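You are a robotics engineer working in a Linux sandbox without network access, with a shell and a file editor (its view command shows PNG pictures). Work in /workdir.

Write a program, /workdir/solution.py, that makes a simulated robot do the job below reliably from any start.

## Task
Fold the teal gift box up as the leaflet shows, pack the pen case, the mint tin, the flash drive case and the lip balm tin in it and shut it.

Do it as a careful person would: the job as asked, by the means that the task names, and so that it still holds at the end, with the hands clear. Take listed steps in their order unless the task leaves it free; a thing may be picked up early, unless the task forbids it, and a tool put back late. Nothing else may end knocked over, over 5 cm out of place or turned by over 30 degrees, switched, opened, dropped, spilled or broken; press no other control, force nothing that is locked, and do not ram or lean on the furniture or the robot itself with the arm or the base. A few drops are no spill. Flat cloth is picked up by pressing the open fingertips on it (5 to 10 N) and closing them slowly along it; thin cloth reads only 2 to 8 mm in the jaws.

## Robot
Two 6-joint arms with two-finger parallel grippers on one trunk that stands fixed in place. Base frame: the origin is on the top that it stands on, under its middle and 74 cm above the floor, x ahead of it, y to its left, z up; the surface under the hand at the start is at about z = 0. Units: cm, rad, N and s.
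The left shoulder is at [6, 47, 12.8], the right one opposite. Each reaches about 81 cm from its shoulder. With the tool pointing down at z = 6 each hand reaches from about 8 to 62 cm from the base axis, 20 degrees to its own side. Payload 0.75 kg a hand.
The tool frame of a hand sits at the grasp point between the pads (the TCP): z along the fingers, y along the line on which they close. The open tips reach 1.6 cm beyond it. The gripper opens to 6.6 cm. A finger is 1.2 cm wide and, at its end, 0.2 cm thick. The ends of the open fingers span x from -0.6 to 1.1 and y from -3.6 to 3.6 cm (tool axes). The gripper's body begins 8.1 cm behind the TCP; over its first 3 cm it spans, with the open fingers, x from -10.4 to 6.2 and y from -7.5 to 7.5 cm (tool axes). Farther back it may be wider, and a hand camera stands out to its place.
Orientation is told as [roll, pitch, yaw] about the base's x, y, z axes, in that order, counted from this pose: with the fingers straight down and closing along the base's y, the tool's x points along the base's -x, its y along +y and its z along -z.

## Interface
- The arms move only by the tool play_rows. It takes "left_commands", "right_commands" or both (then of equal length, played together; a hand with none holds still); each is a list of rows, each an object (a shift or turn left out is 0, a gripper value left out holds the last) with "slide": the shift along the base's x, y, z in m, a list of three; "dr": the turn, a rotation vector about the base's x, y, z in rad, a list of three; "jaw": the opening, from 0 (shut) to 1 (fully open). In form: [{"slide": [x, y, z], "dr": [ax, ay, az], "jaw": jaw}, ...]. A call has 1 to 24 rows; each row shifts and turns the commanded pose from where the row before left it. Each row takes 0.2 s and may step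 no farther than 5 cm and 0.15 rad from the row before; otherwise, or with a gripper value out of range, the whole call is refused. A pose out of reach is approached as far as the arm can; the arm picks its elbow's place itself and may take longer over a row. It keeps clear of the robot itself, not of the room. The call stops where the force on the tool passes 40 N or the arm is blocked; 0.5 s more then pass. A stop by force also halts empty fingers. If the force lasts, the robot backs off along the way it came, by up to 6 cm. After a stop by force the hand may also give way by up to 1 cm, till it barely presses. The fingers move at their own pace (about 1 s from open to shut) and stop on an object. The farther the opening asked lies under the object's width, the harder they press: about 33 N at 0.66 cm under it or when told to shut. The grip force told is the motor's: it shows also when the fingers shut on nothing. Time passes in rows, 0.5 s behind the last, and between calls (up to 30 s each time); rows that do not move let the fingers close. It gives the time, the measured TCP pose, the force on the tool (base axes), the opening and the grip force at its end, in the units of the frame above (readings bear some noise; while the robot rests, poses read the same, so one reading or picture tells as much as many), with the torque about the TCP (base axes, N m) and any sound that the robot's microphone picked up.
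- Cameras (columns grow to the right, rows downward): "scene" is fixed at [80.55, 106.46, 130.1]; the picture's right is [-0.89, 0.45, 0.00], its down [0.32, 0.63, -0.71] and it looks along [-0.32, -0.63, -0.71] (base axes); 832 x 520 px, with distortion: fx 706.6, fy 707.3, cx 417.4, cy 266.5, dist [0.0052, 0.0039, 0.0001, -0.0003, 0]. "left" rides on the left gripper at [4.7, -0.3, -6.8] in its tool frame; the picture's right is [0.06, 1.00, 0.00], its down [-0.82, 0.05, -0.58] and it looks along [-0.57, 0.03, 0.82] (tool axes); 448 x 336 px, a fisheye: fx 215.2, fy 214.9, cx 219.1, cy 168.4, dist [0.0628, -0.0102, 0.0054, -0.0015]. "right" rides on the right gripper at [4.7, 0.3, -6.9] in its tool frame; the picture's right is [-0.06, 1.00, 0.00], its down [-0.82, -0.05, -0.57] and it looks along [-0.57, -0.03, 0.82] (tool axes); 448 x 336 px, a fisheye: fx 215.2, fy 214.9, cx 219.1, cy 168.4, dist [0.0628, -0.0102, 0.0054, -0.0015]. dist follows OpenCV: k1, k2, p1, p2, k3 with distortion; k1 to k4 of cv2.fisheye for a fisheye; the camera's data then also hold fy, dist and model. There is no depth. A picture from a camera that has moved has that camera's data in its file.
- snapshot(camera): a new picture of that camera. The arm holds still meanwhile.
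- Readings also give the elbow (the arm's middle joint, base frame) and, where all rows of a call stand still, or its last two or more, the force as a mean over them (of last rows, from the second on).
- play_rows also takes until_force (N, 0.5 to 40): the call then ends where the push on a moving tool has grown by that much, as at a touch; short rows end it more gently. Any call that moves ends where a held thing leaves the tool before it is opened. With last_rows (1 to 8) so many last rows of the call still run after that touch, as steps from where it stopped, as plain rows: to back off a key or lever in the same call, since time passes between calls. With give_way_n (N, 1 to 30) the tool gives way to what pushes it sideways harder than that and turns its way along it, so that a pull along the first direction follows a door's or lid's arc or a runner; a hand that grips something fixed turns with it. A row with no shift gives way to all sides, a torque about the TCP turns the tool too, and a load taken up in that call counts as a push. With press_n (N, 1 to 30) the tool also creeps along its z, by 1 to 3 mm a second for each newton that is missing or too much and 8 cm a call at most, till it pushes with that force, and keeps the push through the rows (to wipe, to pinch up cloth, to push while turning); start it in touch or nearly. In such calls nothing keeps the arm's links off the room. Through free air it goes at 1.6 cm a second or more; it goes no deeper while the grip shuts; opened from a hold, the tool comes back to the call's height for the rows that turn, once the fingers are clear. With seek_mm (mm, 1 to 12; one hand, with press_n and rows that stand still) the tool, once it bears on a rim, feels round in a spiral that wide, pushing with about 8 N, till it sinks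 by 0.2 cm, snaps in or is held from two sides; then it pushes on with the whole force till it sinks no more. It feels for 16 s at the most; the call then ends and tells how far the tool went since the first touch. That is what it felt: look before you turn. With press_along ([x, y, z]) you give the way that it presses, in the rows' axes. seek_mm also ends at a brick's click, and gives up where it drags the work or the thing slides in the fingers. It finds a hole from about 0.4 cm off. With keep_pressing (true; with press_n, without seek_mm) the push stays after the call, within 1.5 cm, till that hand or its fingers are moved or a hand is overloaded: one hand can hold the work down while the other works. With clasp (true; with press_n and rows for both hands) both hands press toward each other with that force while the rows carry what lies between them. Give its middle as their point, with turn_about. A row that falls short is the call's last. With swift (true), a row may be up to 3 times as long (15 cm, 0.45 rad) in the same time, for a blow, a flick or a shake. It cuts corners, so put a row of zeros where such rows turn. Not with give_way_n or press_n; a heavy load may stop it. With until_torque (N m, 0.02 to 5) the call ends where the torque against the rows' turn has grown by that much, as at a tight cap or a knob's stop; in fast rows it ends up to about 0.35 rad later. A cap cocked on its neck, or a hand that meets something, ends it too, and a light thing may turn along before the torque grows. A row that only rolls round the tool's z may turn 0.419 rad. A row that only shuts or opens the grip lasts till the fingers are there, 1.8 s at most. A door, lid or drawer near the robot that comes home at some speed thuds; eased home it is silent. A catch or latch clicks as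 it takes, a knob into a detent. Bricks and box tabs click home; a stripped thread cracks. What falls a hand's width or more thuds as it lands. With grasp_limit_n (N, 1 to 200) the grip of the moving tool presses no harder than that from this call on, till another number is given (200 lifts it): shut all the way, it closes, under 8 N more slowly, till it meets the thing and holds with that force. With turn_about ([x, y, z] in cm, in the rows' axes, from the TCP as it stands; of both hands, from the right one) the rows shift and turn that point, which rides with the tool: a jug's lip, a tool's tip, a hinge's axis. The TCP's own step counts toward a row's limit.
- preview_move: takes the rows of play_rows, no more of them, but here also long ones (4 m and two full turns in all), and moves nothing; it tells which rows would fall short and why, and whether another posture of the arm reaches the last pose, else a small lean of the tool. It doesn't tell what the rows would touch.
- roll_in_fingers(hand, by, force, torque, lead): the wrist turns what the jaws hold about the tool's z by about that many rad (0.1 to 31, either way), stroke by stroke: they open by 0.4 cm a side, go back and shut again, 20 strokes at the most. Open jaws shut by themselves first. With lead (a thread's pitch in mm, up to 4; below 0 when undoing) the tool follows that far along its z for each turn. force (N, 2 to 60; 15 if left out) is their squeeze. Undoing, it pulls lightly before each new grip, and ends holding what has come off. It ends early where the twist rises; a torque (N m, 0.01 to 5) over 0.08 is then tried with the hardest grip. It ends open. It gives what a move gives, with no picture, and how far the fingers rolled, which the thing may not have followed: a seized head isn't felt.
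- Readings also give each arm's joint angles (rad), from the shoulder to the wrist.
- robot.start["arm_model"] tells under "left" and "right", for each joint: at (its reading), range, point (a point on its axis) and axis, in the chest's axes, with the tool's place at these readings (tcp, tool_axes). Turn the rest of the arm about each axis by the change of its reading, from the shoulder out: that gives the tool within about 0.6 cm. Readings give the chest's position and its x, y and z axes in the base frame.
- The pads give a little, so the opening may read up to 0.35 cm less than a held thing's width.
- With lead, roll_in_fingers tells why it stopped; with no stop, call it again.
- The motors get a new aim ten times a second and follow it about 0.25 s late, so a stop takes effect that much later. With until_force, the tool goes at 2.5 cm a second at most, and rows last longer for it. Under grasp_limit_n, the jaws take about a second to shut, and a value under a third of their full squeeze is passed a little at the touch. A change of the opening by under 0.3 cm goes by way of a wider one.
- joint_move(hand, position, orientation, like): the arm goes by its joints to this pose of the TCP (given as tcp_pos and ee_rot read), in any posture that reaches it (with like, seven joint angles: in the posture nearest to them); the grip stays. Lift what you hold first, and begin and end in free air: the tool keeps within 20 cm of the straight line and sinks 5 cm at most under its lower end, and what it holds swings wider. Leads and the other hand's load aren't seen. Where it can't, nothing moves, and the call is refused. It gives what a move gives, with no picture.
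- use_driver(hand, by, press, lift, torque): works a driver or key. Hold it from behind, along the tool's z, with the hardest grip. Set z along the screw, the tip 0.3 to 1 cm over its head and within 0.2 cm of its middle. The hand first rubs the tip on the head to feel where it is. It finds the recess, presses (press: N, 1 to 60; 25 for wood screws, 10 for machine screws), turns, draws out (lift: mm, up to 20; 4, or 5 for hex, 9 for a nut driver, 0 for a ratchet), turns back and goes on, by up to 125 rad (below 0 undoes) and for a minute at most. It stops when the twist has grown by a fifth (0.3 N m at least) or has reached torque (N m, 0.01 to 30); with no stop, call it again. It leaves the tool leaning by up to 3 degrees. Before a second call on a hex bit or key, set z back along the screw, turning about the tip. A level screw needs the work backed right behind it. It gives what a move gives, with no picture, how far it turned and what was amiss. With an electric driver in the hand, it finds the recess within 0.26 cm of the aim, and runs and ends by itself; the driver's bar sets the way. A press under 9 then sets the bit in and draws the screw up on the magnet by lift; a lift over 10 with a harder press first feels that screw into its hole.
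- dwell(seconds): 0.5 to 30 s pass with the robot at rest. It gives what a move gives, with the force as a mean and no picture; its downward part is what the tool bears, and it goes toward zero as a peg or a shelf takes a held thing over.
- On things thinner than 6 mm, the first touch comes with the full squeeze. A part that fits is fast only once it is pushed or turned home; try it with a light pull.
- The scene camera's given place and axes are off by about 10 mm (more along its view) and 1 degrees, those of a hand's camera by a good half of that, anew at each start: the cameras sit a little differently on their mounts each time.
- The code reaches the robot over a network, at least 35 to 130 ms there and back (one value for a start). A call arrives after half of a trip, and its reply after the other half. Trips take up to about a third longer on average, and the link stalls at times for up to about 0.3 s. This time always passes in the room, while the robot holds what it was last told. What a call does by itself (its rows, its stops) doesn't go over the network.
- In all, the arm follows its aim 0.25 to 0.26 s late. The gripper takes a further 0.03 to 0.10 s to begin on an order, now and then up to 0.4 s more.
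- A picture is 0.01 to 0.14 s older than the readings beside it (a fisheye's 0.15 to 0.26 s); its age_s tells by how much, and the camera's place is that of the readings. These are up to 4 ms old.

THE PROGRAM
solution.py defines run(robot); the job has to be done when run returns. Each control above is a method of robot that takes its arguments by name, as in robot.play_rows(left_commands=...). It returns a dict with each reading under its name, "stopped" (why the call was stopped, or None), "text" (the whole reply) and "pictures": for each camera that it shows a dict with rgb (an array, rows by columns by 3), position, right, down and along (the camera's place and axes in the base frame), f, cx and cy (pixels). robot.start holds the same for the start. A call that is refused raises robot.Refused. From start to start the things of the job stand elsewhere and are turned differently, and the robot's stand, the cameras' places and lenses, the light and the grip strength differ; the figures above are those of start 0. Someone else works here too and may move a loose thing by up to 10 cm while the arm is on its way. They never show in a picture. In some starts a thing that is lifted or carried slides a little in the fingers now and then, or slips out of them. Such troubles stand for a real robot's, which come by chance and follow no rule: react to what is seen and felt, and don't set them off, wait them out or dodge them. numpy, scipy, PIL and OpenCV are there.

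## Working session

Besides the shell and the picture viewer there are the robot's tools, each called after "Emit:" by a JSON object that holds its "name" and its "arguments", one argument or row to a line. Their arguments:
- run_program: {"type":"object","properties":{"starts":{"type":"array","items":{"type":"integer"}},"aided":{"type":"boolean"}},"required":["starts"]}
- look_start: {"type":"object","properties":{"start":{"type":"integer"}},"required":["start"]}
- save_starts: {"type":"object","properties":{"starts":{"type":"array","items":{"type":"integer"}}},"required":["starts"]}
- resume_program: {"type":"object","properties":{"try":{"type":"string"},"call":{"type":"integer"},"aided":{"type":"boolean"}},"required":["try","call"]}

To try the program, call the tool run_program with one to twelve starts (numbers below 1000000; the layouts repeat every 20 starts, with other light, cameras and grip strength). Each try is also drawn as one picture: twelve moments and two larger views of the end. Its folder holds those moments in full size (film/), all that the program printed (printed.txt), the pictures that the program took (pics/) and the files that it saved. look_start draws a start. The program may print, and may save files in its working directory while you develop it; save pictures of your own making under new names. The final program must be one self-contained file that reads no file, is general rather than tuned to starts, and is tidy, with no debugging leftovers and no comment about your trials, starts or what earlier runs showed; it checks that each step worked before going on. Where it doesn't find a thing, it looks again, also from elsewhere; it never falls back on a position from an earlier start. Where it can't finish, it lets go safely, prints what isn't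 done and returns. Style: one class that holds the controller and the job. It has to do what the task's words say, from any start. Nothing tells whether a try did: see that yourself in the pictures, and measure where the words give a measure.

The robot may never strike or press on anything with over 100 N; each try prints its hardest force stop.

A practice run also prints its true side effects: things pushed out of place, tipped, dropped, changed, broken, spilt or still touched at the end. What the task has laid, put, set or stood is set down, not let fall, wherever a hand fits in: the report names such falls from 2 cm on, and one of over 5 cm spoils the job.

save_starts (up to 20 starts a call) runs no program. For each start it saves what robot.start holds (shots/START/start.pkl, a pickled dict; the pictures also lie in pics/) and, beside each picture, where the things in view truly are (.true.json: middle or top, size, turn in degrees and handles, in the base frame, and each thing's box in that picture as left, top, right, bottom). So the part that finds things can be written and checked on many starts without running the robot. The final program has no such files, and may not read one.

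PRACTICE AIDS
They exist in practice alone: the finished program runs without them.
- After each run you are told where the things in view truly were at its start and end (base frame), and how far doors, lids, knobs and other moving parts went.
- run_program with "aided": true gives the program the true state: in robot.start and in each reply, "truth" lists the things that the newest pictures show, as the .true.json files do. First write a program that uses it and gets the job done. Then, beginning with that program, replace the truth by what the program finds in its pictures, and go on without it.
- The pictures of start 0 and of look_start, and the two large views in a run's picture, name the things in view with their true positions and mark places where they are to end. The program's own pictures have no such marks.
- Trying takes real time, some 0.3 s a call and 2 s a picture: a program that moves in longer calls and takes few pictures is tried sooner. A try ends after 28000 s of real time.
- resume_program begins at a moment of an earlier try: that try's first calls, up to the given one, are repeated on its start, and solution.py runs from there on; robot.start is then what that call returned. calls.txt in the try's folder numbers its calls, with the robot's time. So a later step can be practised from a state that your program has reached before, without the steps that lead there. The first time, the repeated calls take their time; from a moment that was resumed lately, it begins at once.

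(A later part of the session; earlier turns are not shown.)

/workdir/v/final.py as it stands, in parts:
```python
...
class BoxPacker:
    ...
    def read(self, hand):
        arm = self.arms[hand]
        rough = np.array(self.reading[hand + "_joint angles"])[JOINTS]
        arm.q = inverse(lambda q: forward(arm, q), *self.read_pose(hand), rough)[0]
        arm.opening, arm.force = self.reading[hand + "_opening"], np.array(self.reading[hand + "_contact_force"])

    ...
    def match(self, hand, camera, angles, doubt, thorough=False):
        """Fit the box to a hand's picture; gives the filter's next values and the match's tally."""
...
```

View /workdir/runs/068_start13/film.png

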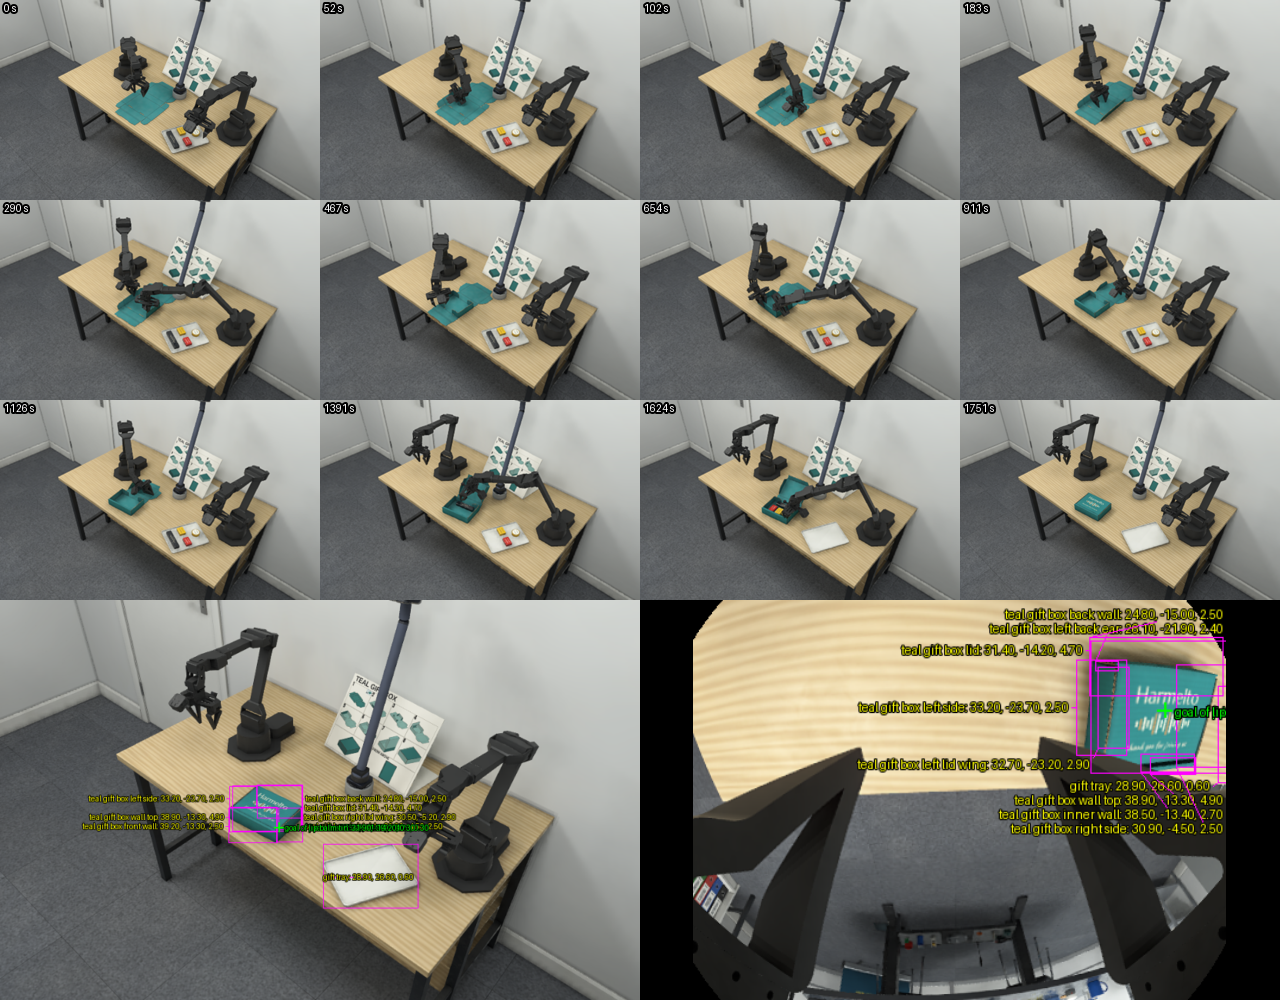

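Emit:
{"name": "run_program", "arguments": {
  "starts": [8,20,16,11,4,14],
  "aided": true
}}

```text
start 8: the program ran to its end; ended at 922 s after 521 calls; force stops 0; side effects: none; picture: runs/069_start8/film.png
truly, at the start (base frame, cm): teal gift box middle [20.0, -12.0, 0.2], turned 90.0 degrees; pen case middle [22.8, 31.9, 1.4], turned 10.0 degrees; teal gift box inside top [19.8, -12.0, 0.3], turned 90.0 degrees; mint tin middle [19.9, 23.8, 1.3], turned 10.0 degrees; flash drive case middle [28.4, 25.3, 1.4], turned 10.0 degrees; lip balm tin middle [25.5, 16.9, 1.4], turned 10.0 degrees; teal gift box left front ear middle [29.7, -24.0, 0.2], turned to -0.0 degrees (shut 90.0, open 0.0); gift tray middle [24.3, 24.0, 0.6], turned 10.0 degrees; teal gift box left side middle [20.0, -24.0, 0.2], turned to 0.0 degrees (shut 90.0, open 0.0); teal gift box inner wall middle [34.8, -12.0, 0.2], turned to 0.0 degrees (shut 90.0, open 0.0); teal gift box wall top middle [32.2, -12.0, 0.2], turned to -0.0 degrees (shut 90.0, open 0.0); teal gift box front wall middle [29.5, -12.0, 0.2], turned to -0.0 degrees (shut 90.0, open 0.0); teal gift box left back ear middle [10.5, -24.0, 0.2], turned to 0.0 degrees (shut 90.0, open 0.0); teal gift box right front ear middle [29.7, 0.0, 0.2], turned to -0.0 degrees (shut 90.0, open 0.0)
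truly, at the end (base frame, cm): teal gift box middle [26.8, -17.6, 0.2], turned 93.0 degrees; pen case middle [22.8, 31.9, 1.4], turned 10.0 degrees; teal gift box inside top [26.7, -17.6, 0.3], turned 93.0 degrees; mint tin middle [19.9, 23.8, 1.3], turned 10.0 degrees; flash drive case middle [28.4, 25.3, 1.4], turned 10.0 degrees; lip balm tin middle [25.5, 16.9, 1.4], turned 10.0 degrees; teal gift box left side middle [27.3, -27.2, 2.5], turned to 90.7 degrees (shut 90.0, open 0.0); teal gift box left back ear middle [20.2, -25.0, 2.5], turned to 86.8 degrees (shut 90.0, open 0.0); gift tray middle [24.3, 24.0, 0.6], turned 10.0 degrees; teal gift box wall top middle [33.7, -17.3, 4.9], turned to 79.0 degrees (shut 90.0, open 0.0); teal gift box inner wall middle [33.3, -17.3, 2.7], turned to 100.0 degrees (shut 90.0, open 0.0); teal gift box front wall middle [34.0, -17.3, 2.5], turned to 89.5 degrees (shut 90.0, open 0.0); teal gift box left lid wing middle [8.6, -29.5, 0.2], turned to 0.2 degrees (shut 90.0, open 0.0); teal gift box back wall middle [17.3, -18.1, 0.2], turned to -0.0 degrees (shut 90.0, open 0.0); teal gift box right back ear middle [19.6, -11.0, 2.5], turned to 89.7 degrees (shut 90.0, open 0.0); teal gift box lid middle [8.3, -18.6, 0.2], turned to 0.0 degrees (shut 90.0, open 0.0)
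truly, parts that move: teal gift box left front ear turns from 90 (shut) to 0 (open) degrees: -0 at the start, -50.1 to 155.2 on the way, 89.6 at the end; teal gift box left side turns from 90 (shut) to 0 (open) degrees: 0 at the start, 0 to 154.3 on the way, 90.7 at the end; teal gift box inner wall turns from 90 (shut) to 0 (open) degrees: 0 at the start, 0 to 138.4 on the way, 100 at the end; teal gift box wall top turns from 90 (shut) to 0 (open) degrees: -0 at the start, -0.5 to 79.3 on the way, 79 at the end; teal gift box front wall turns from 90 (shut) to 0 (open) degrees: -0 at the start, -0.2 to 90.7 on the way, 89.5 at the end; teal gift box left back ear turns from 90 (shut) to 0 (open) degrees: 0 at the start, -50.5 to 149.3 on the way, 86.8 at the end; teal gift box right front ear turns from 90 (shut) to 0 (open) degrees: -0 at the start, -31.8 to 154.9 on the way, 89.6 at the end; teal gift box left lid wing turns from 90 (shut) to 0 (open) degrees: 0 at the start, 0 to 8.9 on the way, 0.2 at the end
Trying to fold the lid's near wing: a move ended early (out of reach).
Trying to fold the lid's near wing: a move ended early (out of reach).
Trying to fold the lid's near wing: the right hand cannot reach its work.
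Trying to fold the lid's near wing: the right hand cannot reach its work.
Not done: fold the lid's near wing; fold the lid's far wing; fold the lid's flap; raise the back wall; bring the box near the gifts; pack the pen case; pack the mint tin; pack the flash drive case; pack the lip balm tin; shut the box.

start 20: the program ran to its end; ended at 1324 s after 787 calls; force stops 0; side effects: none; picture: runs/069_start20/film.png
truly, at the start (base frame, cm): teal gift box middle [30.0, -12.0, 0.2], turned 90.0 degrees; pen case middle [23.4, 33.9, 1.4], turned -22.0 degrees; teal gift box inside top [29.8, -12.0, 0.3], turned 90.0 degrees; mint tin middle [16.7, 28.5, 1.3], turned -22.0 degrees; flash drive case middle [24.7, 25.4, 1.4], turned -22.0 degrees; lip balm tin middle [17.9, 19.8, 1.4], turned -22.0 degrees; teal gift box right side middle [30.0, 0.0, 0.2], turned to 0.0 degrees (shut 90.0, open 0.0); teal gift box right back ear middle [20.5, 0.0, 0.2], turned to 0.0 degrees (shut 90.0, open 0.0); teal gift box right front ear middle [39.7, 0.0, 0.2], turned to -0.0 degrees (shut 90.0, open 0.0); teal gift box back wall middle [20.4, -12.0, 0.2], turned to -0.0 degrees (shut 90.0, open 0.0); teal gift box front wall middle [39.5, -12.0, 0.2], turned to -0.0 degrees (shut 90.0, open 0.0); teal gift box right lid wing middle [11.2, -1.0, 0.2], turned to 0.0 degrees (shut 90.0, open 0.0); teal gift box wall top middle [42.2, -12.0, 0.2], turned to -0.0 degrees (shut 90.0, open 0.0); teal gift box inner wall middle [44.8, -12.0, 0.2], turned to 0.0 degrees (shut 90.0, open 0.0); gift tray middle [20.5, 26.5, 0.6], turned -22.0 degrees; teal gift box lid middle [11.4, -12.0, 0.2], turned to 0.0 degrees (shut 90.0, open 0.0)
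truly, at the end (base frame, cm): teal gift box inside top [31.7, -14.2, 0.3], turned 89.0 degrees; teal gift box left side middle [31.8, -23.8, 2.5], turned to 90.0 degrees (shut 90.0, open 0.0); teal gift box left lid wing middle [31.3, -23.3, 2.7], turned to 91.9 degrees (shut 90.0, open 0.0); gift tray middle [20.5, 26.5, 0.6], turned -22.0 degrees; teal gift box lid middle [31.1, -14.2, 4.5], turned to 95.3 degrees (shut 90.0, open 0.0); teal gift box wall top middle [38.7, -14.2, 4.9], turned to 76.9 degrees (shut 90.0, open 0.0); teal gift box back wall middle [24.6, -14.1, 2.5], turned to 87.5 degrees (shut 90.0, open 0.0); teal gift box inner wall middle [38.3, -14.2, 2.7], turned to 102.0 degrees (shut 90.0, open 0.0); teal gift box lid flap middle [37.9, -14.2, 2.3], turned to 84.4 degrees (shut 90.0, open 0.0); teal gift box front wall middle [39.0, -14.2, 2.5], turned to 89.6 degrees (shut 90.0, open 0.0); teal gift box right lid wing middle [31.4, -5.1, 2.7], turned to 94.5 degrees (shut 90.0, open 0.0)
truly, parts that move: teal gift box right side turns from 90 (shut) to 0 (open) degrees: 0 at the start, 0 to 148.3 on the way, 89.8 at the end; teal gift box right back ear turns from 90 (shut) to 0 (open) degrees: 0 at the start, -28 to 157.9 on the way, 89.4 at the end; teal gift box right front ear turns from 90 (shut) to 0 (open) degrees: -0 at the start, -27.8 to 156.3 on the way, 89.6 at the end; teal gift box back wall turns from 90 (shut) to 0 (open) degrees: -0 at the start, -1.3 to 90.5 on the way, 87.5 at the end; teal gift box front wall turns from 90 (shut) to 0 (open) degrees: -0 at the start, -0.3 to 90.7 on the way, 89.6 at the end; teal gift box right lid wing turns from 90 (shut) to 0 (open) degrees: 0 at the start, 0 to 160.7 on the way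, 94.5 at the end; teal gift box wall top turns from 90 (shut) to 0 (open) degrees: -0 at the start, -0.8 to 79.5 on the way, 76.9 at the end; teal gift box inner wall turns from 90 (shut) to 0 (open) degrees: 0 at the start, 0 to 136 on the way, 102 at the end
The box is folded, packed and shut.

start 16: the program ran to its end; ended at 251 s after 176 calls; force stops 0; side effects: none; picture: runs/069_start16/film.png
truly, at the start (base frame, cm): teal gift box middle [25.0, -17.0, 0.2], turned 90.0 degrees; pen case middle [22.0, 34.1, 1.4], turned -19.0 degrees; teal gift box inside top [24.8, -17.0, 0.3], turned 90.0 degrees; mint tin middle [15.5, 28.3, 1.3], turned -19.0 degrees; flash drive case middle [23.7, 25.6, 1.4], turned -19.0 degrees; lip balm tin middle [17.2, 19.7, 1.4], turned -19.0 degrees; teal gift box right side middle [25.0, -5.0, 0.2], turned to 0.0 degrees (shut 90.0, open 0.0); teal gift box right front ear middle [34.7, -5.0, 0.2], turned to -0.0 degrees (shut 90.0, open 0.0); teal gift box right back ear middle [15.5, -5.0, 0.2], turned to 0.0 degrees (shut 90.0, open 0.0); teal gift box front wall middle [34.5, -17.0, 0.2], turned to -0.0 degrees (shut 90.0, open 0.0); teal gift box wall top middle [37.2, -17.0, 0.2], turned to -0.0 degrees (shut 90.0, open 0.0); teal gift box inner wall middle [39.8, -17.0, 0.2], turned to 0.0 degrees (shut 90.0, open 0.0); teal gift box back wall middle [15.4, -17.0, 0.2], turned to -0.0 degrees (shut 90.0, open 0.0); teal gift box right lid wing middle [6.2, -6.0, 0.2], turned to 0.0 degrees (shut 90.0, open 0.0); gift tray middle [19.5, 26.5, 0.6], turned -19.0 degrees; teal gift box lid middle [6.4, -17.0, 0.2], turned to 0.0 degrees (shut 90.0, open 0.0)
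truly, at the end (base frame, cm): teal gift box middle [22.9, -31.5, 0.2], turned 76.0 degrees; pen case middle [22.0, 34.1, 1.4], turned -19.0 degrees; teal gift box inside top [22.8, -31.5, 0.3], turned 76.0 degrees; mint tin middle [15.5, 28.3, 1.3], turned -19.0 degrees; flash drive case middle [23.7, 25.6, 1.4], turned -19.0 degrees; lip balm tin middle [17.2, 19.7, 1.4], turned -19.0 degrees; teal gift box left front ear middle [29.6, -45.5, 0.2], turned to 0.0 degrees (shut 90.0, open 0.0); teal gift box left side middle [20.1, -43.2, 0.2], turned to 1.0 degrees (shut 90.0, open 0.0); teal gift box front wall middle [32.2, -33.8, 0.2], turned to 0.0 degrees (shut 90.0, open 0.0); teal gift box wall top middle [34.8, -34.4, 0.2], turned to 0.0 degrees (shut 90.0, open 0.0); teal gift box inner wall middle [37.4, -35.0, 0.2], turned to 0.0 degrees (shut 90.0, open 0.0); teal gift box left back ear middle [10.9, -41.0, 0.2], turned to 0.2 degrees (shut 90.0, open 0.0); gift tray middle [19.5, 26.5, 0.6], turned -19.0 degrees; teal gift box back wall middle [13.7, -29.3, 0.2], turned to -0.0 degrees (shut 90.0, open 0.0); teal gift box right front ear middle [35.2, -22.2, 0.2], turned to 0.1 degrees (shut 90.0, open 0.0); teal gift box right side middle [25.7, -19.9, 0.2], turned to 0.0 degrees (shut 90.0, open 0.0)
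truly, parts that move: teal gift box right side turns from 90 (shut) to 0 (open) degrees: 0 at the start, 0 to 0 on the way, 0 at the end; teal gift box right front ear turns from 90 (shut) to 0 (open) degrees: -0 at the start, -0 to 0.1 on the way, 0.1 at the end; teal gift box right back ear turns from 90 (shut) to 0 (open) degrees: 0 at the start, 0 to 0 on the way, 0 at the end; teal gift box front wall turns from 90 (shut) to 0 (open) degrees: -0 at the start, -0 to 0.1 on the way, 0 at the end; teal gift box wall top turns from 90 (shut) to 0 (open) degrees: -0 at the start, -0 to -0 on the way, 0 at the end; teal gift box inner wall turns from 90 (shut) to 0 (open) degrees: 0 at the start, 0 to 0 on the way, 0 at the end; teal gift box back wall turns from 90 (shut) to 0 (open) degrees: -0 at the start, -0 to 0.1 on the way, -0 at the end; teal gift box right lid wing turns from 90 (shut) to 0 (open) degrees: 0 at the start, 0 to 0 on the way, 0 at the end
Trying to fold up the sides: a move ended early (out of reach).
Trying to fold up the sides: the left hand cannot reach its place.
Trying to fold up the sides: the left hand cannot reach its place.
Trying to fold up the sides: the left hand cannot reach its place.
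Not done: fold up the sides; turn in the far ears; turn in the near ears; raise the front wall; roll the front wall in; fold the lid's near wing; fold the lid's far wing; fold the lid's flap; raise the back wall; bring the box near the gifts; pack the pen case; pack the mint tin; pack the flash drive case; pack the lip balm tin; shut the box.

start 11: the program ran to its end; ended at 1263 s after 723 calls; force stops 0; side effects: none; picture: runs/069_start11/film.png
truly, at the start (base frame, cm): teal gift box middle [30.0, -17.0, 0.2], turned 90.0 degrees; pen case middle [24.5, 14.1, 1.4], turned 96.0 degrees; teal gift box inside top [29.8, -17.0, 0.3], turned 90.0 degrees; mint tin middle [32.4, 10.5, 1.3], turned 96.0 degrees; flash drive case middle [31.5, 19.1, 1.4], turned 96.0 degrees; lip balm tin middle [39.6, 15.6, 1.4], turned 96.0 degrees; gift tray middle [32.5, 14.9, 0.6], turned 96.0 degrees; teal gift box front wall middle [39.5, -17.0, 0.2], turned to -0.0 degrees (shut 90.0, open 0.0); teal gift box wall top middle [42.2, -17.0, 0.2], turned to -0.0 degrees (shut 90.0, open 0.0); teal gift box right side middle [30.0, -5.0, 0.2], turned to 0.0 degrees (shut 90.0, open 0.0); teal gift box back wall middle [20.4, -17.0, 0.2], turned to -0.0 degrees (shut 90.0, open 0.0); teal gift box right front ear middle [39.7, -5.0, 0.2], turned to -0.0 degrees (shut 90.0, open 0.0); teal gift box inner wall middle [44.8, -17.0, 0.2], turned to 0.0 degrees (shut 90.0, open 0.0); teal gift box left side middle [30.0, -29.0, 0.2], turned to 0.0 degrees (shut 90.0, open 0.0); teal gift box right back ear middle [20.5, -5.0, 0.2], turned to 0.0 degrees (shut 90.0, open 0.0); teal gift box left front ear middle [39.7, -29.0, 0.2], turned to -0.0 degrees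 (shut 90.0, open 0.0)
truly, at the end (base frame, cm): teal gift box middle [38.0, -12.4, 0.2], turned 80.0 degrees; pen case middle [24.5, 14.1, 1.4], turned 96.0 degrees; teal gift box inside top [37.9, -12.4, 0.3], turned 80.0 degrees; mint tin middle [32.4, 10.5, 1.3], turned 96.0 degrees; flash drive case middle [31.5, 19.1, 1.4], turned 96.0 degrees; lip balm tin middle [39.6, 15.6, 1.4], turned 96.0 degrees; teal gift box left side middle [36.4, -21.9, 2.5], turned to 90.7 degrees (shut 90.0, open 0.0); teal gift box left back ear middle [30.0, -18.1, 2.5], turned to 86.7 degrees (shut 90.0, open 0.0); teal gift box left lid wing middle [18.0, -18.1, 1.9], turned to 96.2 degrees (shut 90.0, open 0.0); gift tray middle [32.5, 14.9, 0.6], turned 96.0 degrees; teal gift box wall top middle [44.8, -13.6, 4.9], turned to 77.2 degrees (shut 90.0, open 0.0); teal gift box inner wall middle [44.4, -13.5, 2.7], turned to 101.7 degrees (shut 90.0, open 0.0); teal gift box front wall middle [45.1, -13.6, 2.5], turned to 89.6 degrees (shut 90.0, open 0.0); teal gift box back wall middle [28.6, -10.8, 0.2], turned to -0.0 degrees (shut 90.0, open 0.0); teal gift box lid middle [19.8, -9.3, 0.2], turned to 0.0 degrees (shut 90.0, open 0.0)
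truly, parts that move: teal gift box front wall turns from 90 (shut) to 0 (open) degrees: -0 at the start, -0.3 to 90.7 on the way, 89.6 at the end; teal gift box wall top turns from 90 (shut) to 0 (open) degrees: -0 at the start, -0.6 to 79.4 on the way, 77.2 at the end; teal gift box right side turns from 90 (shut) to 0 (open) degrees: 0 at the start, 0 to 148.4 on the way, 88.9 at the end; teal gift box back wall turns from 90 (shut) to 0 (open) degrees: -0 at the start, -1.4 to 4.6 on the way, -0 at the end; teal gift box right front ear turns from 90 (shut) to 0 (open) degrees: -0 at the start, -27.8 to 154.9 on the way, 89.6 at the end; teal gift box inner wall turns from 90 (shut) to 0 (open) degrees: 0 at the start, 0 to 139 on the way, 101.7 at the end; teal gift box left side turns from 90 (shut) to 0 (open) degrees: 0 at the start, 0 to 154.2 on the way, 90.7 at the end; teal gift box right back ear turns from 90 (shut) to 0 (open) degrees: 0 at the start, -28 to 155.6 on the way, 89.9 at the end
Trying to raise the back wall: the right hand cannot reach its work.
Trying to raise the back wall: the right hand cannot reach its work.
Trying to raise the back wall: the right hand cannot reach its work.
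Trying to raise the back wall: the right hand cannot reach its work.
Not done: raise the back wall; bring the box near the gifts; pack the pen case; pack the mint tin; pack the flash drive case; pack the lip balm tin; shut the box.

start 4: the program ran to its end; ended at 1492 s after 881 calls; force stops 1, the hardest at 40 N; side effects: none; picture: runs/069_start4/film.png
truly, at the start (base frame, cm): teal gift box middle [20.0, -17.0, 0.2], turned 90.0 degrees; pen case middle [25.7, 21.4, 1.4], turned -115.0 degrees; teal gift box inside top [19.8, -17.0, 0.3], turned 90.0 degrees; mint tin middle [20.7, 28.5, 1.3], turned -115.0 degrees; flash drive case middle [17.1, 20.7, 1.4], turned -115.0 degrees; lip balm tin middle [11.9, 27.8, 1.4], turned -115.0 degrees; teal gift box right front ear middle [29.7, -5.0, 0.2], turned to -0.0 degrees (shut 90.0, open 0.0); teal gift box inner wall middle [34.8, -17.0, 0.2], turned to 0.0 degrees (shut 90.0, open 0.0); teal gift box wall top middle [32.2, -17.0, 0.2], turned to -0.0 degrees (shut 90.0, open 0.0); teal gift box front wall middle [29.5, -17.0, 0.2], turned to -0.0 degrees (shut 90.0, open 0.0); teal gift box right side middle [20.0, -5.0, 0.2], turned to 0.0 degrees (shut 90.0, open 0.0); teal gift box left front ear middle [29.7, -29.0, 0.2], turned to -0.0 degrees (shut 90.0, open 0.0); teal gift box right back ear middle [10.5, -5.0, 0.2], turned to 0.0 degrees (shut 90.0, open 0.0); teal gift box back wall middle [10.4, -17.0, 0.2], turned to -0.0 degrees (shut 90.0, open 0.0); gift tray middle [18.4, 24.8, 0.6], turned -115.0 degrees; teal gift box left side middle [20.0, -29.0, 0.2], turned to 0.0 degrees (shut 90.0, open 0.0)
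truly, at the end (base frame, cm): teal gift box inside top [30.4, -14.2, 0.3], turned 90.0 degrees; teal gift box left side middle [30.6, -23.8, 2.5], turned to 91.0 degrees (shut 90.0, open 0.0); teal gift box left lid wing middle [30.1, -23.2, 2.7], turned to 96.7 degrees (shut 90.0, open 0.0); gift tray middle [18.4, 24.8, 0.6], turned -115.0 degrees; teal gift box lid middle [29.9, -14.2, 4.5], turned to 95.3 degrees (shut 90.0, open 0.0); teal gift box wall top middle [37.4, -14.1, 4.9], turned to 80.5 degrees (shut 90.0, open 0.0); teal gift box back wall middle [23.3, -14.2, 2.5], turned to 87.5 degrees (shut 90.0, open 0.0); teal gift box inner wall middle [37.1, -14.1, 2.7], turned to 98.5 degrees (shut 90.0, open 0.0); teal gift box lid flap middle [36.6, -14.1, 2.3], turned to 84.4 degrees (shut 90.0, open 0.0); teal gift box front wall middle [37.8, -14.1, 2.5], turned to 89.5 degrees (shut 90.0, open 0.0); teal gift box right lid wing middle [30.0, -5.1, 2.7], turned to 93.9 degrees (shut 90.0, open 0.0); teal gift box right side middle [30.5, -4.5, 2.5], turned to 89.7 degrees (shut 90.0, open 0.0)
truly, parts that move: teal gift box right front ear turns from 90 (shut) to 0 (open) degrees: -0 at the start, -35.9 to 155.7 on the way, 89.6 at the end; teal gift box inner wall turns from 90 (shut) to 0 (open) degrees: 0 at the start, 0 to 139.8 on the way, 98.5 at the end; teal gift box wall top turns from 90 (shut) to 0 (open) degrees: -0 at the start, -0.4 to 83 on the way, 80.5 at the end; teal gift box front wall turns from 90 (shut) to 0 (open) degrees: -0 at the start, -0.2 to 90.7 on the way, 89.5 at the end; teal gift box right side turns from 90 (shut) to 0 (open) degrees: 0 at the start, 0 to 150.5 on the way, 89.7 at the end; teal gift box left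 front ear turns from 90 (shut) to 0 (open) degrees: -0 at the start, -57.9 to 155.2 on the way, 89.6 at the end; teal gift box right back ear turns from 90 (shut) to 0 (open) degrees: 0 at the start, -36.4 to 151.9 on the way, 89.4 at the end; teal gift box back wall turns from 90 (shut) to 0 (open) degrees: -0 at the start, -0.7 to 90.5 on the way, 87.5 at the end
Trying to fold up the sides: a move ended early (out of reach).
Trying to fold up the sides: a move ended early (stopped in row 8 (right hand): the force on the tool passed its limit at 40 N (the readings are from after the stop); the commanded pose is now the measured one).
Trying to pack the mint tin: a finger came down on the mint tin.
The box is folded, packed and shut.

start 14: the program ran to its end; ended at 1004 s after 576 calls; force stops 0; side effects: none; picture: runs/069_start14/film.png
truly, at the start (base frame, cm): teal gift box middle [25.0, -12.0, 0.2], turned 90.0 degrees; pen case middle [26.1, 21.7, 1.4], turned -94.0 degrees; teal gift box inside top [24.8, -12.0, 0.3], turned 90.0 degrees; mint tin middle [18.9, 26.6, 1.3], turned -94.0 degrees; flash drive case middle [18.3, 18.0, 1.4], turned -94.0 degrees; lip balm tin middle [10.9, 22.8, 1.4], turned -94.0 degrees; teal gift box right side middle [25.0, 0.0, 0.2], turned to 0.0 degrees (shut 90.0, open 0.0); teal gift box right front ear middle [34.7, 0.0, 0.2], turned to -0.0 degrees (shut 90.0, open 0.0); teal gift box front wall middle [34.5, -12.0, 0.2], turned to -0.0 degrees (shut 90.0, open 0.0); teal gift box right back ear middle [15.5, 0.0, 0.2], turned to 0.0 degrees (shut 90.0, open 0.0); teal gift box wall top middle [37.2, -12.0, 0.2], turned to -0.0 degrees (shut 90.0, open 0.0); teal gift box inner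 wall middle [39.8, -12.0, 0.2], turned to 0.0 degrees (shut 90.0, open 0.0); teal gift box back wall middle [15.4, -12.0, 0.2], turned to -0.0 degrees (shut 90.0, open 0.0); teal gift box right lid wing middle [6.2, -1.0, 0.2], turned to 0.0 degrees (shut 90.0, open 0.0); teal gift box left side middle [25.0, -24.0, 0.2], turned to 0.0 degrees (shut 90.0, open 0.0); teal gift box left front ear middle [34.7, -24.0, 0.2], turned to -0.0 degrees (shut 90.0, open 0.0)
truly, at the end (base frame, cm): teal gift box middle [30.2, -12.9, 0.2], turned 81.0 degrees; pen case middle [26.1, 21.7, 1.4], turned -94.0 degrees; teal gift box inside top [30.0, -12.9, 0.3], turned 81.0 degrees; mint tin middle [18.9, 26.6, 1.3], turned -94.0 degrees; flash drive case middle [18.3, 18.0, 1.4], turned -94.0 degrees; lip balm tin middle [10.9, 22.8, 1.4], turned -94.0 degrees; teal gift box left side middle [28.7, -22.4, 2.5], turned to 91.5 degrees (shut 90.0, open 0.0); gift tray middle [18.1, 22.3, 0.6], turned -94.0 degrees; teal gift box left back ear middle [22.2, -18.6, 2.4], turned to 86.3 degrees (shut 90.0, open 0.0); teal gift box wall top middle [37.0, -14.0, 4.9], turned to 84.0 degrees (shut 90.0, open 0.0); teal gift box inner wall middle [36.6, -14.0, 2.6], turned to 95.1 degrees (shut 90.0, open 0.0); teal gift box front wall middle [37.3, -14.1, 2.5], turned to 89.4 degrees (shut 90.0, open 0.0); teal gift box left lid wing middle [10.2, -18.9, 1.9], turned to 91.6 degrees (shut 90.0, open 0.0); teal gift box back wall middle [20.8, -11.4, 0.2], turned to -0.0 degrees (shut 90.0, open 0.0)
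truly, parts that move: teal gift box right side turns from 90 (shut) to 0 (open) degrees: 0 at the start, 0 to 149.6 on the way, 89 at the end; teal gift box right front ear turns from 90 (shut) to 0 (open) degrees: -0 at the start, -32.1 to 156.1 on the way, 89.6 at the end; teal gift box front wall turns from 90 (shut) to 0 (open) degrees: -0 at the start, -0.2 to 90.7 on the way, 89.4 at the end; teal gift box right back ear turns from 90 (shut) to 0 (open) degrees: 0 at the start, -32.6 to 155.4 on the way, 89.9 at the end; teal gift box wall top turns from 90 (shut) to 0 (open) degrees: -0 at the start, -0.5 to 85.9 on the way, 84 at the end; teal gift box inner wall turns from 90 (shut) to 0 (open) degrees: 0 at the start, 0 to 137 on the way, 95.1 at the end; teal gift box back wall turns from 90 (shut) to 0 (open) degrees: -0 at the start, -1.3 to 0.3 on the way, -0 at the end; teal gift box right lid wing turns from 90 (shut) to 0 (open) degrees: 0 at the start, 0 to 161.1 on the way, 95.9 at the end
Trying to fold the lid's flap: the right hand cannot reach its work.
Trying to fold the lid's flap: the right hand cannot reach its work.
Trying to fold the lid's flap: the right hand cannot reach its work.
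Trying to fold the lid's flap: the right hand cannot reach its work.
Not done: fold the lid's flap; raise the back wall; bring the box near the gifts; pack the pen case; pack the mint tin; pack the flash drive case; pack the lip balm tin; shut the box.
```

```bash
cd /workdir; ./Q 6
```

```text
## runs/069_start11: find_blank@0/0 sides@15/17 ears_far@205/372 ears_near@287/522 front@352/651 roll@415/773 wing_near@480/879 wing_far@543/985 flap@594/1067 raise_lid@624/1126 end@722/1263 
477   TXT ['heard: click, click']
631 TROUBLE the right hand cannot reach its work
656 TROUBLE the right hand cannot reach its work
681 TROUBLE the right hand cannot reach its work
706 TROUBLE the right hand cannot reach its work
723 final {'front': 90, 'top': 77, 's+': 89, 'back': 0, 'fe+': 90, 'inner': 102, 's-': 91, 'be+': 90, 'fe-': 90, 'be-': 87, 'w-': 96, 'lid': 0, 'w+': 98, 'flap': 62}
## runs/069_start14: find_blank@0/0 sides@15/17 ears_far@92/188 ears_near@173/333 front@238/462 roll@298/581 wing_near@363/689 wing_far@446/834 flap@497/917 end@575/1004 
360   TXT ['heard: click, click']
499 TROUBLE the right hand cannot reach its work
519 TROUBLE the right hand cannot reach its work
539 TROUBLE the right hand cannot reach its work
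559 TROUBLE the right hand cannot reach its work
576 final {'s+': 89, 'fe+': 90, 'front': 89, 'be+': 90, 'top': 84, 'inner': 95, 'back': 0, 'w+': 96, 's-': 92, 'fe-': 90, 'be-': 86, 'w-': 92, 'lid': 0, 'flap': 0}
## runs/069_start16: find_blank@0/0 sides@15/18 end@175/250 
120   TXT ["right hand out of reach, approached as far as the arm can: row 1 (row 1: the arm would meet the robot's body; short by 0.6 cm and 0.017 rad)"]
120 TROUBLE a move ended early (out of reach)
124   TXT ["right hand out of reach, approached as far as the arm can: row 2 (row 2: the arm would meet the robot's body; short by 0.4 cm and 0.0 rad)"]
133 TROUBLE the left hand cannot reach its place
146 TROUBLE the left hand cannot reach its place
159 TROUBLE the left hand cannot reach its place
176 final {'s+': 0, 'fe+': 0, 'be+': 0, 'front': 0, 'top': 0, 'inner': 0, 'back': 0, 'w+': 0, 'lid': 0, 'fe-': 0, 's-': 1, 'be-': 0, 'w-': 0}
## runs/069_start20: find_blank@0/0 sides@15/18 ears_far@120/227 ears_near@200/367 front@265/494 roll@327/614 wing_near@391/718 wing_far@456/822 flap@505/902 raise_lid@535/960 bring@558/1003 pen@573/1026 mint@611/1073 flash@651/1130 lip@688/1170 shut@725/1213 end@786/1323 
8 look r BAD 68/198 d [-0.92  0.68 -0.63]  ['front', 's-', 'inner', 'fe-', 'base', 'be+', 'top']
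388   TXT ['heard: click, click']
776 look r BAD 136/333 d [-1.22 -2.52  0.01] back=95~2(88) lid=79~2(95) ['w+', 'base', 'front', 's-']
787 final {'s+': 90, 'be+': 89, 'fe+': 90, 'back': 88, 'front': 90, 'w+': 94, 'top': 77, 'inner': 102, 'lid': 95, 's-': 90, 'fe-': 90, 'be-': 89, 'w-': 92, 'flap': 84}
## runs/069_start4: find_blank@0/0 sides@15/18 ears_far@157/277 ears_near@237/425 front@302/555 roll@362/677 wing_near@433/798 wing_far@513/930 flap@563/1015 raise_lid@606/1096 bring@629/1142 pen@645/1165 mint@680/1207 flash@746/1291 lip@783/1337 shut@819/1379 end@880/1491 
59   TXT ["right hand out of reach, approached as far as the arm can: row 1 (row 1: the arm would meet the robot's body; short by 0.7 cm and 0.017 rad)"]
59 TROUBLE a move ended early (out of reach)
63   TXT ["right hand out of reach, approached as far as the arm can: row 3 (row 3: the arm would meet the robot's body; short by 1.6 cm and 0.0 rad)"]
100   TXT ['stopped in row 8 (right hand): the force on the tool passed its limit at 40 N (the readings are from after the stop); the commanded pose is now the measured one']
100 TROUBLE a move ended early (stopped in row 8 (right hand): the force on the tool passed its limit at 40 N (the readings are from after the stop); the commanded pose is now the measured o
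430   TXT ['heard: click, click']
692 TROUBLE a finger came down on the mint tin
881 final {'fe+': 90, 'inner': 98, 'top': 80, 'front': 90, 's+': 90, 'fe-': 90, 'be+': 89, 'back': 88, 's-': 91, 'be-': 90, 'w-': 97, 'w+': 94, 'lid': 95, 'flap': 84}
## runs/069_start8: find_blank@0/0 sides@15/17 ears_far@105/212 ears_near@185/361 front@250/492 roll@310/613 wing_near@375/722 end@520/921 
8 look r BAD 77/229 d [ 1.04  2.47 -0.32]  ['s-', 'fe-', 'top', 'fe+', 'base', 'front', 'inner']
418   TXT ["right hand out of reach, approached as far as the arm can: row 1 (row 1: the arm would meet the robot's body; short by 0.3 cm and 0.0 rad)"]
418 TROUBLE a move ended early (out of reach)
422   TXT ["right hand out of reach, approached as far as the arm can: row 3 (row 3: the arm would meet the robot's body; short by 1.1 cm and 0.0 rad)"]
464   TXT ["right hand out of reach, approached as far as the arm can: row 1 (row 1: the arm would meet the robot's body; short by 0.5 cm and 0.017 rad)"]
464 TROUBLE a move ended early (out of reach)
468   TXT ["right hand out of reach, approached as far as the arm can: row 2 (row 2: the arm would meet the robot's body; short by 0.4 cm and 0.0 rad)"]
484 TROUBLE the right hand cannot reach its work
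504 TROUBLE the right hand cannot reach its work
521 final {'fe-': 90, 's-': 91, 'inner': 100, 'top': 79, 'front': 90, 'be-': 87, 'fe+': 90, 'w-': 0, 'back': 0, 's+': 90, 'be+': 90, 'lid': 0, 'w+': 0, 'flap': 0}
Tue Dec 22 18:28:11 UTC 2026
```

```bash
cd /workdir && for r in 16 20; do echo "## $r"; awk '$1>=15 && $1<=62' runs/069_start$r/log.txt | grep -v " touch . e" | grep -v "wait $" | cut -c1-150; done
```

```text
## 16
15 look l  186/201 d [ 0.01 -0.   -0.04]  
15 ===== sides 18.5
16 sides l e[ 0.1  0.1 -0.4] F[ 1  0 -4] 
18 choose 1.0 ((0, -9.65), 0, 0)
21 look r  103/112 d [-0.14  0.07  0.11]  
24 feel r e[-0.1  0.1  0.1] F[ 0 -1 12] 
24 touch right 0.29 [-0.5 -1.  12.4]
25 fold_up r e[ 0. -0. -0.] F[ 2  0 20] 
25 P [ 0. -0. -0.] [ 2. -0. 20.] 6.42 
26 G [-0.  -0.3 -0. ] [ 2. -4. 22.] 5.8 
27 fold_up r e[-0.1  0.1 -0.1] F[-2  2 14] box[25.0, -17.4, 0.2, 90.0, 0]
27 R [-0.1  0.1 -0.1] [-2.  2. 14.] 4.9 
28 fold_up r e[-0.6  0.3 -1.4] F[-3 -5  1] box[24.8, -18.7, 0.2, 89.0, 0]
28 R [-0.6  0.3 -1.4] [-3. -5.  1.] 0.0 
32 look r  108/121 d [0.44 1.67 0.09]  
37 feel r e[ 0.  -0.1  0.2] F[-1  0 18] 
37 touch right 0.09 [-0.7  0.3 18. ]
38 fold_up r e[ 0. -0.  0.] F[ 1  2 21] 
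38 P [ 0. -0.  0.] [ 1.  3. 21.] 6.41 
39 G [ 0.  -0.3 -0. ] [ 0. -3. 17.] 5.68 box[24.9, -18.9, 0.2, 88.0, 0]
40 fold_up r e[-0.1  0.2 -0.1] F[-2 -1 14] box[24.8, -19.3, 0.2, 88.0, 0]
40 R [-0.1  0.2 -0.1] [-1. -1. 14.] 4.49 
41 fold_up r e[-0.5  0.3 -1.4] F[-2 -5  2] box[24.7, -20.5, 0.2, 87.0, 0]
41 R [-0.5  0.3 -1.4] [-2. -5.  2.] 0.0 
45 look r  115/122 d [0.28 1.92 0.09]  
50 feel r e[-0.1  0.1  0.2] F[-2  0 20] 
50 touch right 0.09 [-1.9  0.4 19.7]
51 fold_up r e[ 0. -0.  0.] F[ 2  1 22] 
51 P [ 0. -0.  0.] [ 2.  1. 22.] 6.38 
52 G [ 0.  -0.3 -0. ] [ 2. -4. 18.] 5.74 
53 fold_up  box[24.7, -21.0, 0.2, 87.0, 0]
53 R [-0.1  0.3 -0.1] [-2.  1. 12.] 4.47 
54 fold_up r e[-0.4  0.3 -1.3] F[-3 -5  0] box[24.5, -22.3, 0.2, 85.0, 0]
54 R [-0.4  0.3 -1.3] [-3. -5.  0.] 0.0 
58 look r  115/121 d [0.29 1.83 0.08]  
62 feel r e[-0.1  0.   0.1] F[-2  0 12] 
62 touch right 0.12 [-2.2  0.2 12.3]
## 20
15 look l  196/208 d [0.13 0.18 0.01]  
15 ===== sides 18.2
18 choose 1.0 ((0, -9.65), 0, 0)
21 look r  112/127 d [-0.15 -0.09  0.08]  
26 feel r e[0.1 0.1 0.3] F[-2  0 14] 
26 touch right 0.23 [-2.4 -0.3 14.4]
27 fold_up r e[ 0. -0. -0.] F[ 4  4 16] 
27 P [ 0. -0. -0.] [ 3.  4. 16.] 6.35 
28 G [ 0.  -0.3 -0.1] [ 2.  0. 18.] 5.54 box[30.0, -12.3, 0.2, 90.0, 0]
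29 fold_up r e[-0.1 -0.  -0.1] F[-1 -1 15] s-=7
29 R [-0.1 -0.  -0.1] [-1. -1. 15.] 5.18 
30 fold_up r e[-0.5  0.3 -1.5] F[-3 -4  5] s-=2 box[29.8, -13.2, 0.2, 89.0, 0]
30 R [-0.5  0.3 -1.5] [-3. -5.  5.] 1.17 
34 look r  108/131 d [0.41 1.25 0.05]  
39 touch right 0.02 [-1.3 -0.1 10.4]
40 fold_up r e[ 0. -0. -0.] F[ 2  2 17] 
40 P [ 0. -0. -0.] [ 1.  2. 17.] 6.34 
41 G [-0.  -0.2 -0. ] [ 1. -1. 19.] 5.6 box[29.8, -13.5, 0.2, 89.0, 0]
42 fold_up r e[-0.   0.  -0.1] F[-2 -3 18] s-=8 box[29.8, -13.7, 0.2, 88.0, 0]
42 R [-0.   0.  -0.1] [-2. -3. 18.] 5.28 
43 fold_up r e[-0.1 -0.1 -0.4] F[ -8 -12  23] s-=50 box[29.9, -13.3, 0.2, 89.0, 0]
43 R [-0.1 -0.1 -0.4] [ -7. -13.  23.] 4.35 
45 fold_up  s-=26 box[29.9, -13.1, 0.2, 89.0, 0]
46 fold_up r e[-0.1 -0.2 -0.4] F[4 2 2] 
48 look r  96/110 d [-0.09 -0.08  0.03] s-=27~2(26) 
50 fold_up r e[ 0.2 -0.2  0.6] F[ -4 -10  21] s-=55 box[30.3, -11.5, 0.2, 89.0, 0]
51 fold_up  s-=60
52 fold_up r e[-0.1  0.6  0.3] F[-2  1 12] s-=129 box[30.4, -12.5, 0.2, 89.0, 0]
52 crease [-0.1  0.6  0.3] [-2.  1. 12.] 0.17 
53 wait s-=131
54 fold_up r e[0.1 0.2 0.5] F[2 2 4] s-=74
57 choose 0.64 ((0, 9.65), 180, 0)
60 look r  130/139 d [ 0.17 -0.63  0.22]  
```

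```bash
cd /workdir && python3 - <<'EOF'
import re,glob
for d in sorted(glob.glob('runs/069*')):
    L=open(d+'/log.txt').read().split('\n'); step=''; print('##',d)
    i=0
    for i,l in enumerate(L):
        if '=====' in l: step=l.split()[2]
        if re.match(r'\d+ choose',l) and step in('sides','front','wing_near','wing_far','flap'): print('  ',step,l[:60])
        if re.match(r'\d+ P ',l):
            t=[x for x in L[i-3:i] if re.match(r'\d+ touch (right|left)',x)]
            blk=[]
            for x in L[i:i+12]:
                if ' look ' in x: break
                blk.append(x)
            ops=[(x.split()[-1] if not x.endswith(' ') else x.split()[-1]) for x in blk if re.match(r'\d+ [PGR] ',x)]
            op=[re.search(r'\] ([\d.]+)( |$)',x)[1] for x in blk if re.match(r'\d+ [PGR] ',x)]
            fz=[re.findall(r'\[([^\]]*)\]',x)[1].split()[-1] for x in blk if re.match(r'\d+ [PGR] ',x)]
            ang=re.findall(r'(?:s[+-]|w[+-]|inner|front|flap)=(\d+)',' '.join(blk))
            print('     ',l.split()[0],t[0].split()[3] if t else '',' '.join(op),'| Fz',''.join(fz),'| ang',' '.join(ang))
EOF
```

```text
## runs/069_start11
   sides 18 choose 1.0 ((0, -9.65), 0, 0)
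      26 0.15 6.38 5.83 4.48 0.02 | Fz 19.19.16.1. | ang 
      39 0.08 6.37 5.77 4.48 0.04 | Fz 20.20.12.1. | ang 
      51 0.07 6.39 6.03 4.99 0.0 | Fz 20.23.14.1. | ang 1
      64 0.08 6.37 5.81 4.75 0.0 | Fz 22.22.13.0. | ang 
      76 0.07 6.41 5.82 4.94 0.0 | Fz 21.23.12.0. | ang 
      88 0.09 6.37 5.66 4.6 0.0 | Fz 18.19.12.0. | ang 
      100 0.06 6.34 5.79 4.77 0.0 | Fz 23.26.13.1. | ang 
      112 0.07 6.33 5.59 4.44 0.09 | Fz 25.26.18.1. | ang 
      124 0.08 6.39 5.68 5.19 2.82 | Fz 17.20.13.2. | ang 7 15
      137 0.06 6.26 5.47 4.89 4.25 | Fz 24.29.15.19. | ang 19 62 34
   sides 168 choose 1.0 ((0, 9.65), 180, 0)
      177 -0.04 6.32 5.57 5.57 0.01 | Fz 21.21.14.2. | ang 80 8 82 0 10 79
      189 0.04 6.19 5.42 5.34 4.27 | Fz 20.16.14.22. | ang 18 81 58 32 78
   front 369 choose 0.33 ((12.5, 0), 0, 0)
      381 -0.17 5.43 4.55 4.55 4.21 | Fz 18.16.12.24. | ang 6 46 50 25
   front 398 choose 0.3 ((7.15, 0), 0, 0)
      407 0.02 6.5 5.61 5.52 5.17 | Fz 16.10.12.24. | ang 85 7 86 49 88 26 77
   wing_near 483 choose 1.0 ((-19.7, -9.25), 0, 0)
      492 0.12 5.25 4.57 4.51 1.19 | Fz 5.8.8.1. | ang 9 13
      505 0.06 5.25 4.16 4.11 3.45 | Fz 8.10.11.20. | ang 22 65 36
   wing_far 546 choose 0.21 ((-19.7, 9.25), 180, -12)
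      557 -0.1 5.3 4.56 4.34 3.47 | Fz 13.10.10.18. | ang 8 50 26
   flap 597 choose -0.15 ((-25.2, -2), 180, 0)
      608 -0.06 5.52 4.82 4.76 3.55 | Fz 10.12.9.21. | ang 9 50 26
## runs/069_start14
   sides 18 choose 1.0 ((0, -9.65), 0, 0)
      25 0.27 6.37 5.68 4.8 0.01 | Fz 20.22.15.2. | ang 
      38 0.1 6.37 5.26 5.22 4.35 | Fz 12.15.16.24. | ang 8 50 26
   sides 55 choose 0.51 ((3, 9.65), 180, 0)
      63 0.2 6.31 5.17 5.13 0.0 | Fz 16.15.13.2. | ang 7 6
      76 0.12 6.38 5.27 5.22 4.34 | Fz 17.12.12.9. | ang 13 54 29
   front 254 choose 0.33 ((12.5, 0), 0, 0)
      264 0.04 5.39 4.62 4.57 4.2 | Fz 12.14.13.23. | ang 6 46 50 25
   front 281 choose 0.31 ((7.15, 0), 0, 0)
      290 0.02 6.56 5.84 5.75 5.15 | Fz 12.15.13.23. | ang 82 7 86 46 89 25 77
   wing_near 366 choose 1.0 ((-19.7, -9.25), 0, 0)
      375 -0.04 5.32 4.47 4.38 2.01 | Fz 7.8.10.2. | ang 10 17
      390 -0.07 5.13 4.19 4.03 3.33 | Fz 9.7.10.20. | ang 26 70 39
   wing_far 449 choose -0.18 ((-19.7, 9.25), 180, -12)
      459 -0.02 5.41 3.64 3.62 3.53 | Fz 10.11.11.13. | ang 7 50 26
## runs/069_start16
   sides 18 choose 1.0 ((0, -9.65), 0, 0)
      25 0.29 6.42 5.8 4.9 0.0 | Fz 20.22.14.1. | ang 
      38 0.09 6.41 5.68 4.49 0.0 | Fz 21.17.14.2. | ang 
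      51 0.09 6.38 5.74 4.47 0.0 | Fz 22.18.12.0. | ang 
      63 0.12 6.35 5.67 4.76 0.01 | Fz 19.19.12.1. | ang 
      75 0.13 6.39 5.63 4.52 0.0 | Fz 19.27.12.2. | ang 
      87 0.08 6.42 5.86 4.47 0.0 | Fz 16.22.14.1. | ang 
      100 0.08 6.33 5.69 3.62 0.02 | Fz 22.29.8.-0. | ang 
      112 0.09 6.31 5.7 4.0 0.0 | Fz 20.27.11.2. | ang 1
## runs/069_start20
   sides 18 choose 1.0 ((0, -9.65), 0, 0)
      27 0.23 6.35 5.54 5.18 1.17 | Fz 16.18.15.5. | ang 7 2
      40 0.02 6.34 5.6 5.28 4.35 | Fz 17.19.18.23. | ang 8 50 26
   sides 57 choose 0.64 ((0, 9.65), 180, 0)
      65 0.25 6.32 5.24 5.15 0.0 | Fz 14.12.11.1. | ang 7 0
      78 0.12 6.35 4.88 4.82 0.0 | Fz 12.9.11.0. | ang 6 0
      91 0.09 6.37 4.69 4.58 2.22 | Fz 9.13.11.5. | ang 6 15
      104 0.04 6.2 4.28 4.27 4.13 | Fz 8.8.11.30. | ang 21 66 37
   front 281 choose 0.32 ((12.5, 0), 0, 0)
      292 0.02 5.37 4.5 4.45 4.2 | Fz 16.17.12.23. | ang 7 46 50 25
   front 309 choose 0.31 ((7.15, 0), 0, 0)
      319 0.03 6.51 5.6 5.46 5.2 | Fz 17.12.11.23. | ang 79 6 86 48 88 26 76
   wing_near 394 choose 1.0 ((-19.7, -9.25), 0, 0)
      404 0.0 5.33 4.52 3.07 0.01 | Fz 5.7.5.1. | ang 1
      418 -0.02 5.27 4.33 4.28 3.51 | Fz 4.7.16.21. | ang 10 51 27
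   wing_far 459 choose 0.33 ((-18, 9.25), 180, -12)
      468 0.04 5.36 3.74 3.68 3.56 | Fz 12.8.12.27. | ang 7 50 26
   flap 508 choose 0.71 ((-25.2, -2), 180, 0)
      519 -0.09 5.49 4.33 4.31 3.59 | Fz 14.14.9.23. | ang 8 50 26
## runs/069_start4
   sides 18 choose 1.0 ((0, -9.65), 0, 0)
      25 0.27 6.36 5.82 4.54 0.0 | Fz 19.20.13.0. | ang 
      38 0.07 6.36 5.91 5.16 0.02 | Fz 15.20.12.1. | ang 
      50 0.08 6.39 5.9 5.08 0.0 | Fz 20.23.6.1. | ang 
   sides 80 choose 0.9 ((3, -9.65), 0, 0)
      88 0.2 6.36 5.23 5.26 4.33 | Fz 16.12.19.26. | ang 8 50 26
   sides 121 choose 1.0 ((0, -9.65), 0, 0)
   sides 133 choose 0.52 ((0, 9.65), 180, -12)
      141 0.36 6.32 4.57 4.52 4.3 | Fz 14.8.12.24. | ang 7 50 26
   front 318 choose 0.37 ((12.5, 0), 0, 0)
      329 0.01 5.41 4.68 4.67 4.17 | Fz 15.18.12.23. | ang 6 46 51 26
   front 346 choose 0.35 ((7.15, 0), 0, 0)
      354 0.06 6.46 5.59 5.53 5.09 | Fz 18.15.12.28. | ang 85 7 88 48 77 26
   wing_near 436 choose 1.0 ((-19.7, -9.25), 0, 0)
      447 -0.01 5.5 4.71 3.21 0.01 | Fz 5.9.4.1. | ang 1
      461 -0.05 5.25 4.45 4.37 0.01 | Fz 5.10.16.-0. | ang 11
      476 -0.04 5.16 4.42 4.35 3.49 | Fz 9.11.14.22. | ang 20 62 35
   wing_far 516 choose 0.06 ((-18, 9.25), 180, -12)
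      527 -0.03 5.36 4.4 4.3 3.53 | Fz 13.13.11.18. | ang 8 50 26
   flap 566 choose 0.72 ((-25.2, -2), 180, 0)
      577 -0.08 5.44 4.51 4.48 0.0 | Fz 14.15.14.2. | ang 9 3
      590 0.02 5.45 4.15 4.14 3.56 | Fz 15.16.10.24. | ang 11 54 29
## runs/069_start8
   sides 18 choose 1.0 ((0, -9.65), 0, 0)
      26 0.33 6.36 5.83 4.48 0.0 | Fz 17.17.11.2. | ang 
      38 0.15 6.38 5.28 5.21 0.12 | Fz 15.11.14.1. | ang 8 3
      51 0.05 6.34 5.3 5.25 4.36 | Fz 18.16.14.21. | ang 11 54 28
   sides 68 choose 0.53 ((0, 9.65), 180, -12)
      76 0.35 6.3 5.21 5.12 0.05 | Fz 15.12.12.9. | ang 6 0
      89 0.14 6.41 4.8 4.74 4.3 | Fz 12.10.11.29. | ang 6 49 25
   front 266 choose 0.36 ((12.5, 0), 0, 0)
      276 0.06 5.38 4.6 4.59 4.2 | Fz 16.16.12.23. | ang 6 44 49 24
   front 293 choose 0.34 ((7.15, 0), 0, 0)
      302 0.05 6.58 5.26 5.21 5.15 | Fz 12.15.11.26. | ang 83 84 6 88 48 89 76 26
   wing_near 378 choose 1.0 ((-19.7, -9.25), 0, 0)
      388 0.03 5.29 4.39 3.07 0.01 | Fz 5.6.6.1. | ang 1
      402 -0.04 5.24 4.47 4.45 0.0 | Fz 3.9.13.0. | ang 9 0
      416 0.02 5.21 4.6 | Fz 8.12. | ang 
   wing_near 439 choose -0.3 ((-18, -9.25), 0, 12)
      448 0.02 5.38 4.94 4.07 0.01 | Fz 23.20.13.1. | ang 
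      462 0.05 5.24 4.15 | Fz 5.13. | ang 
```

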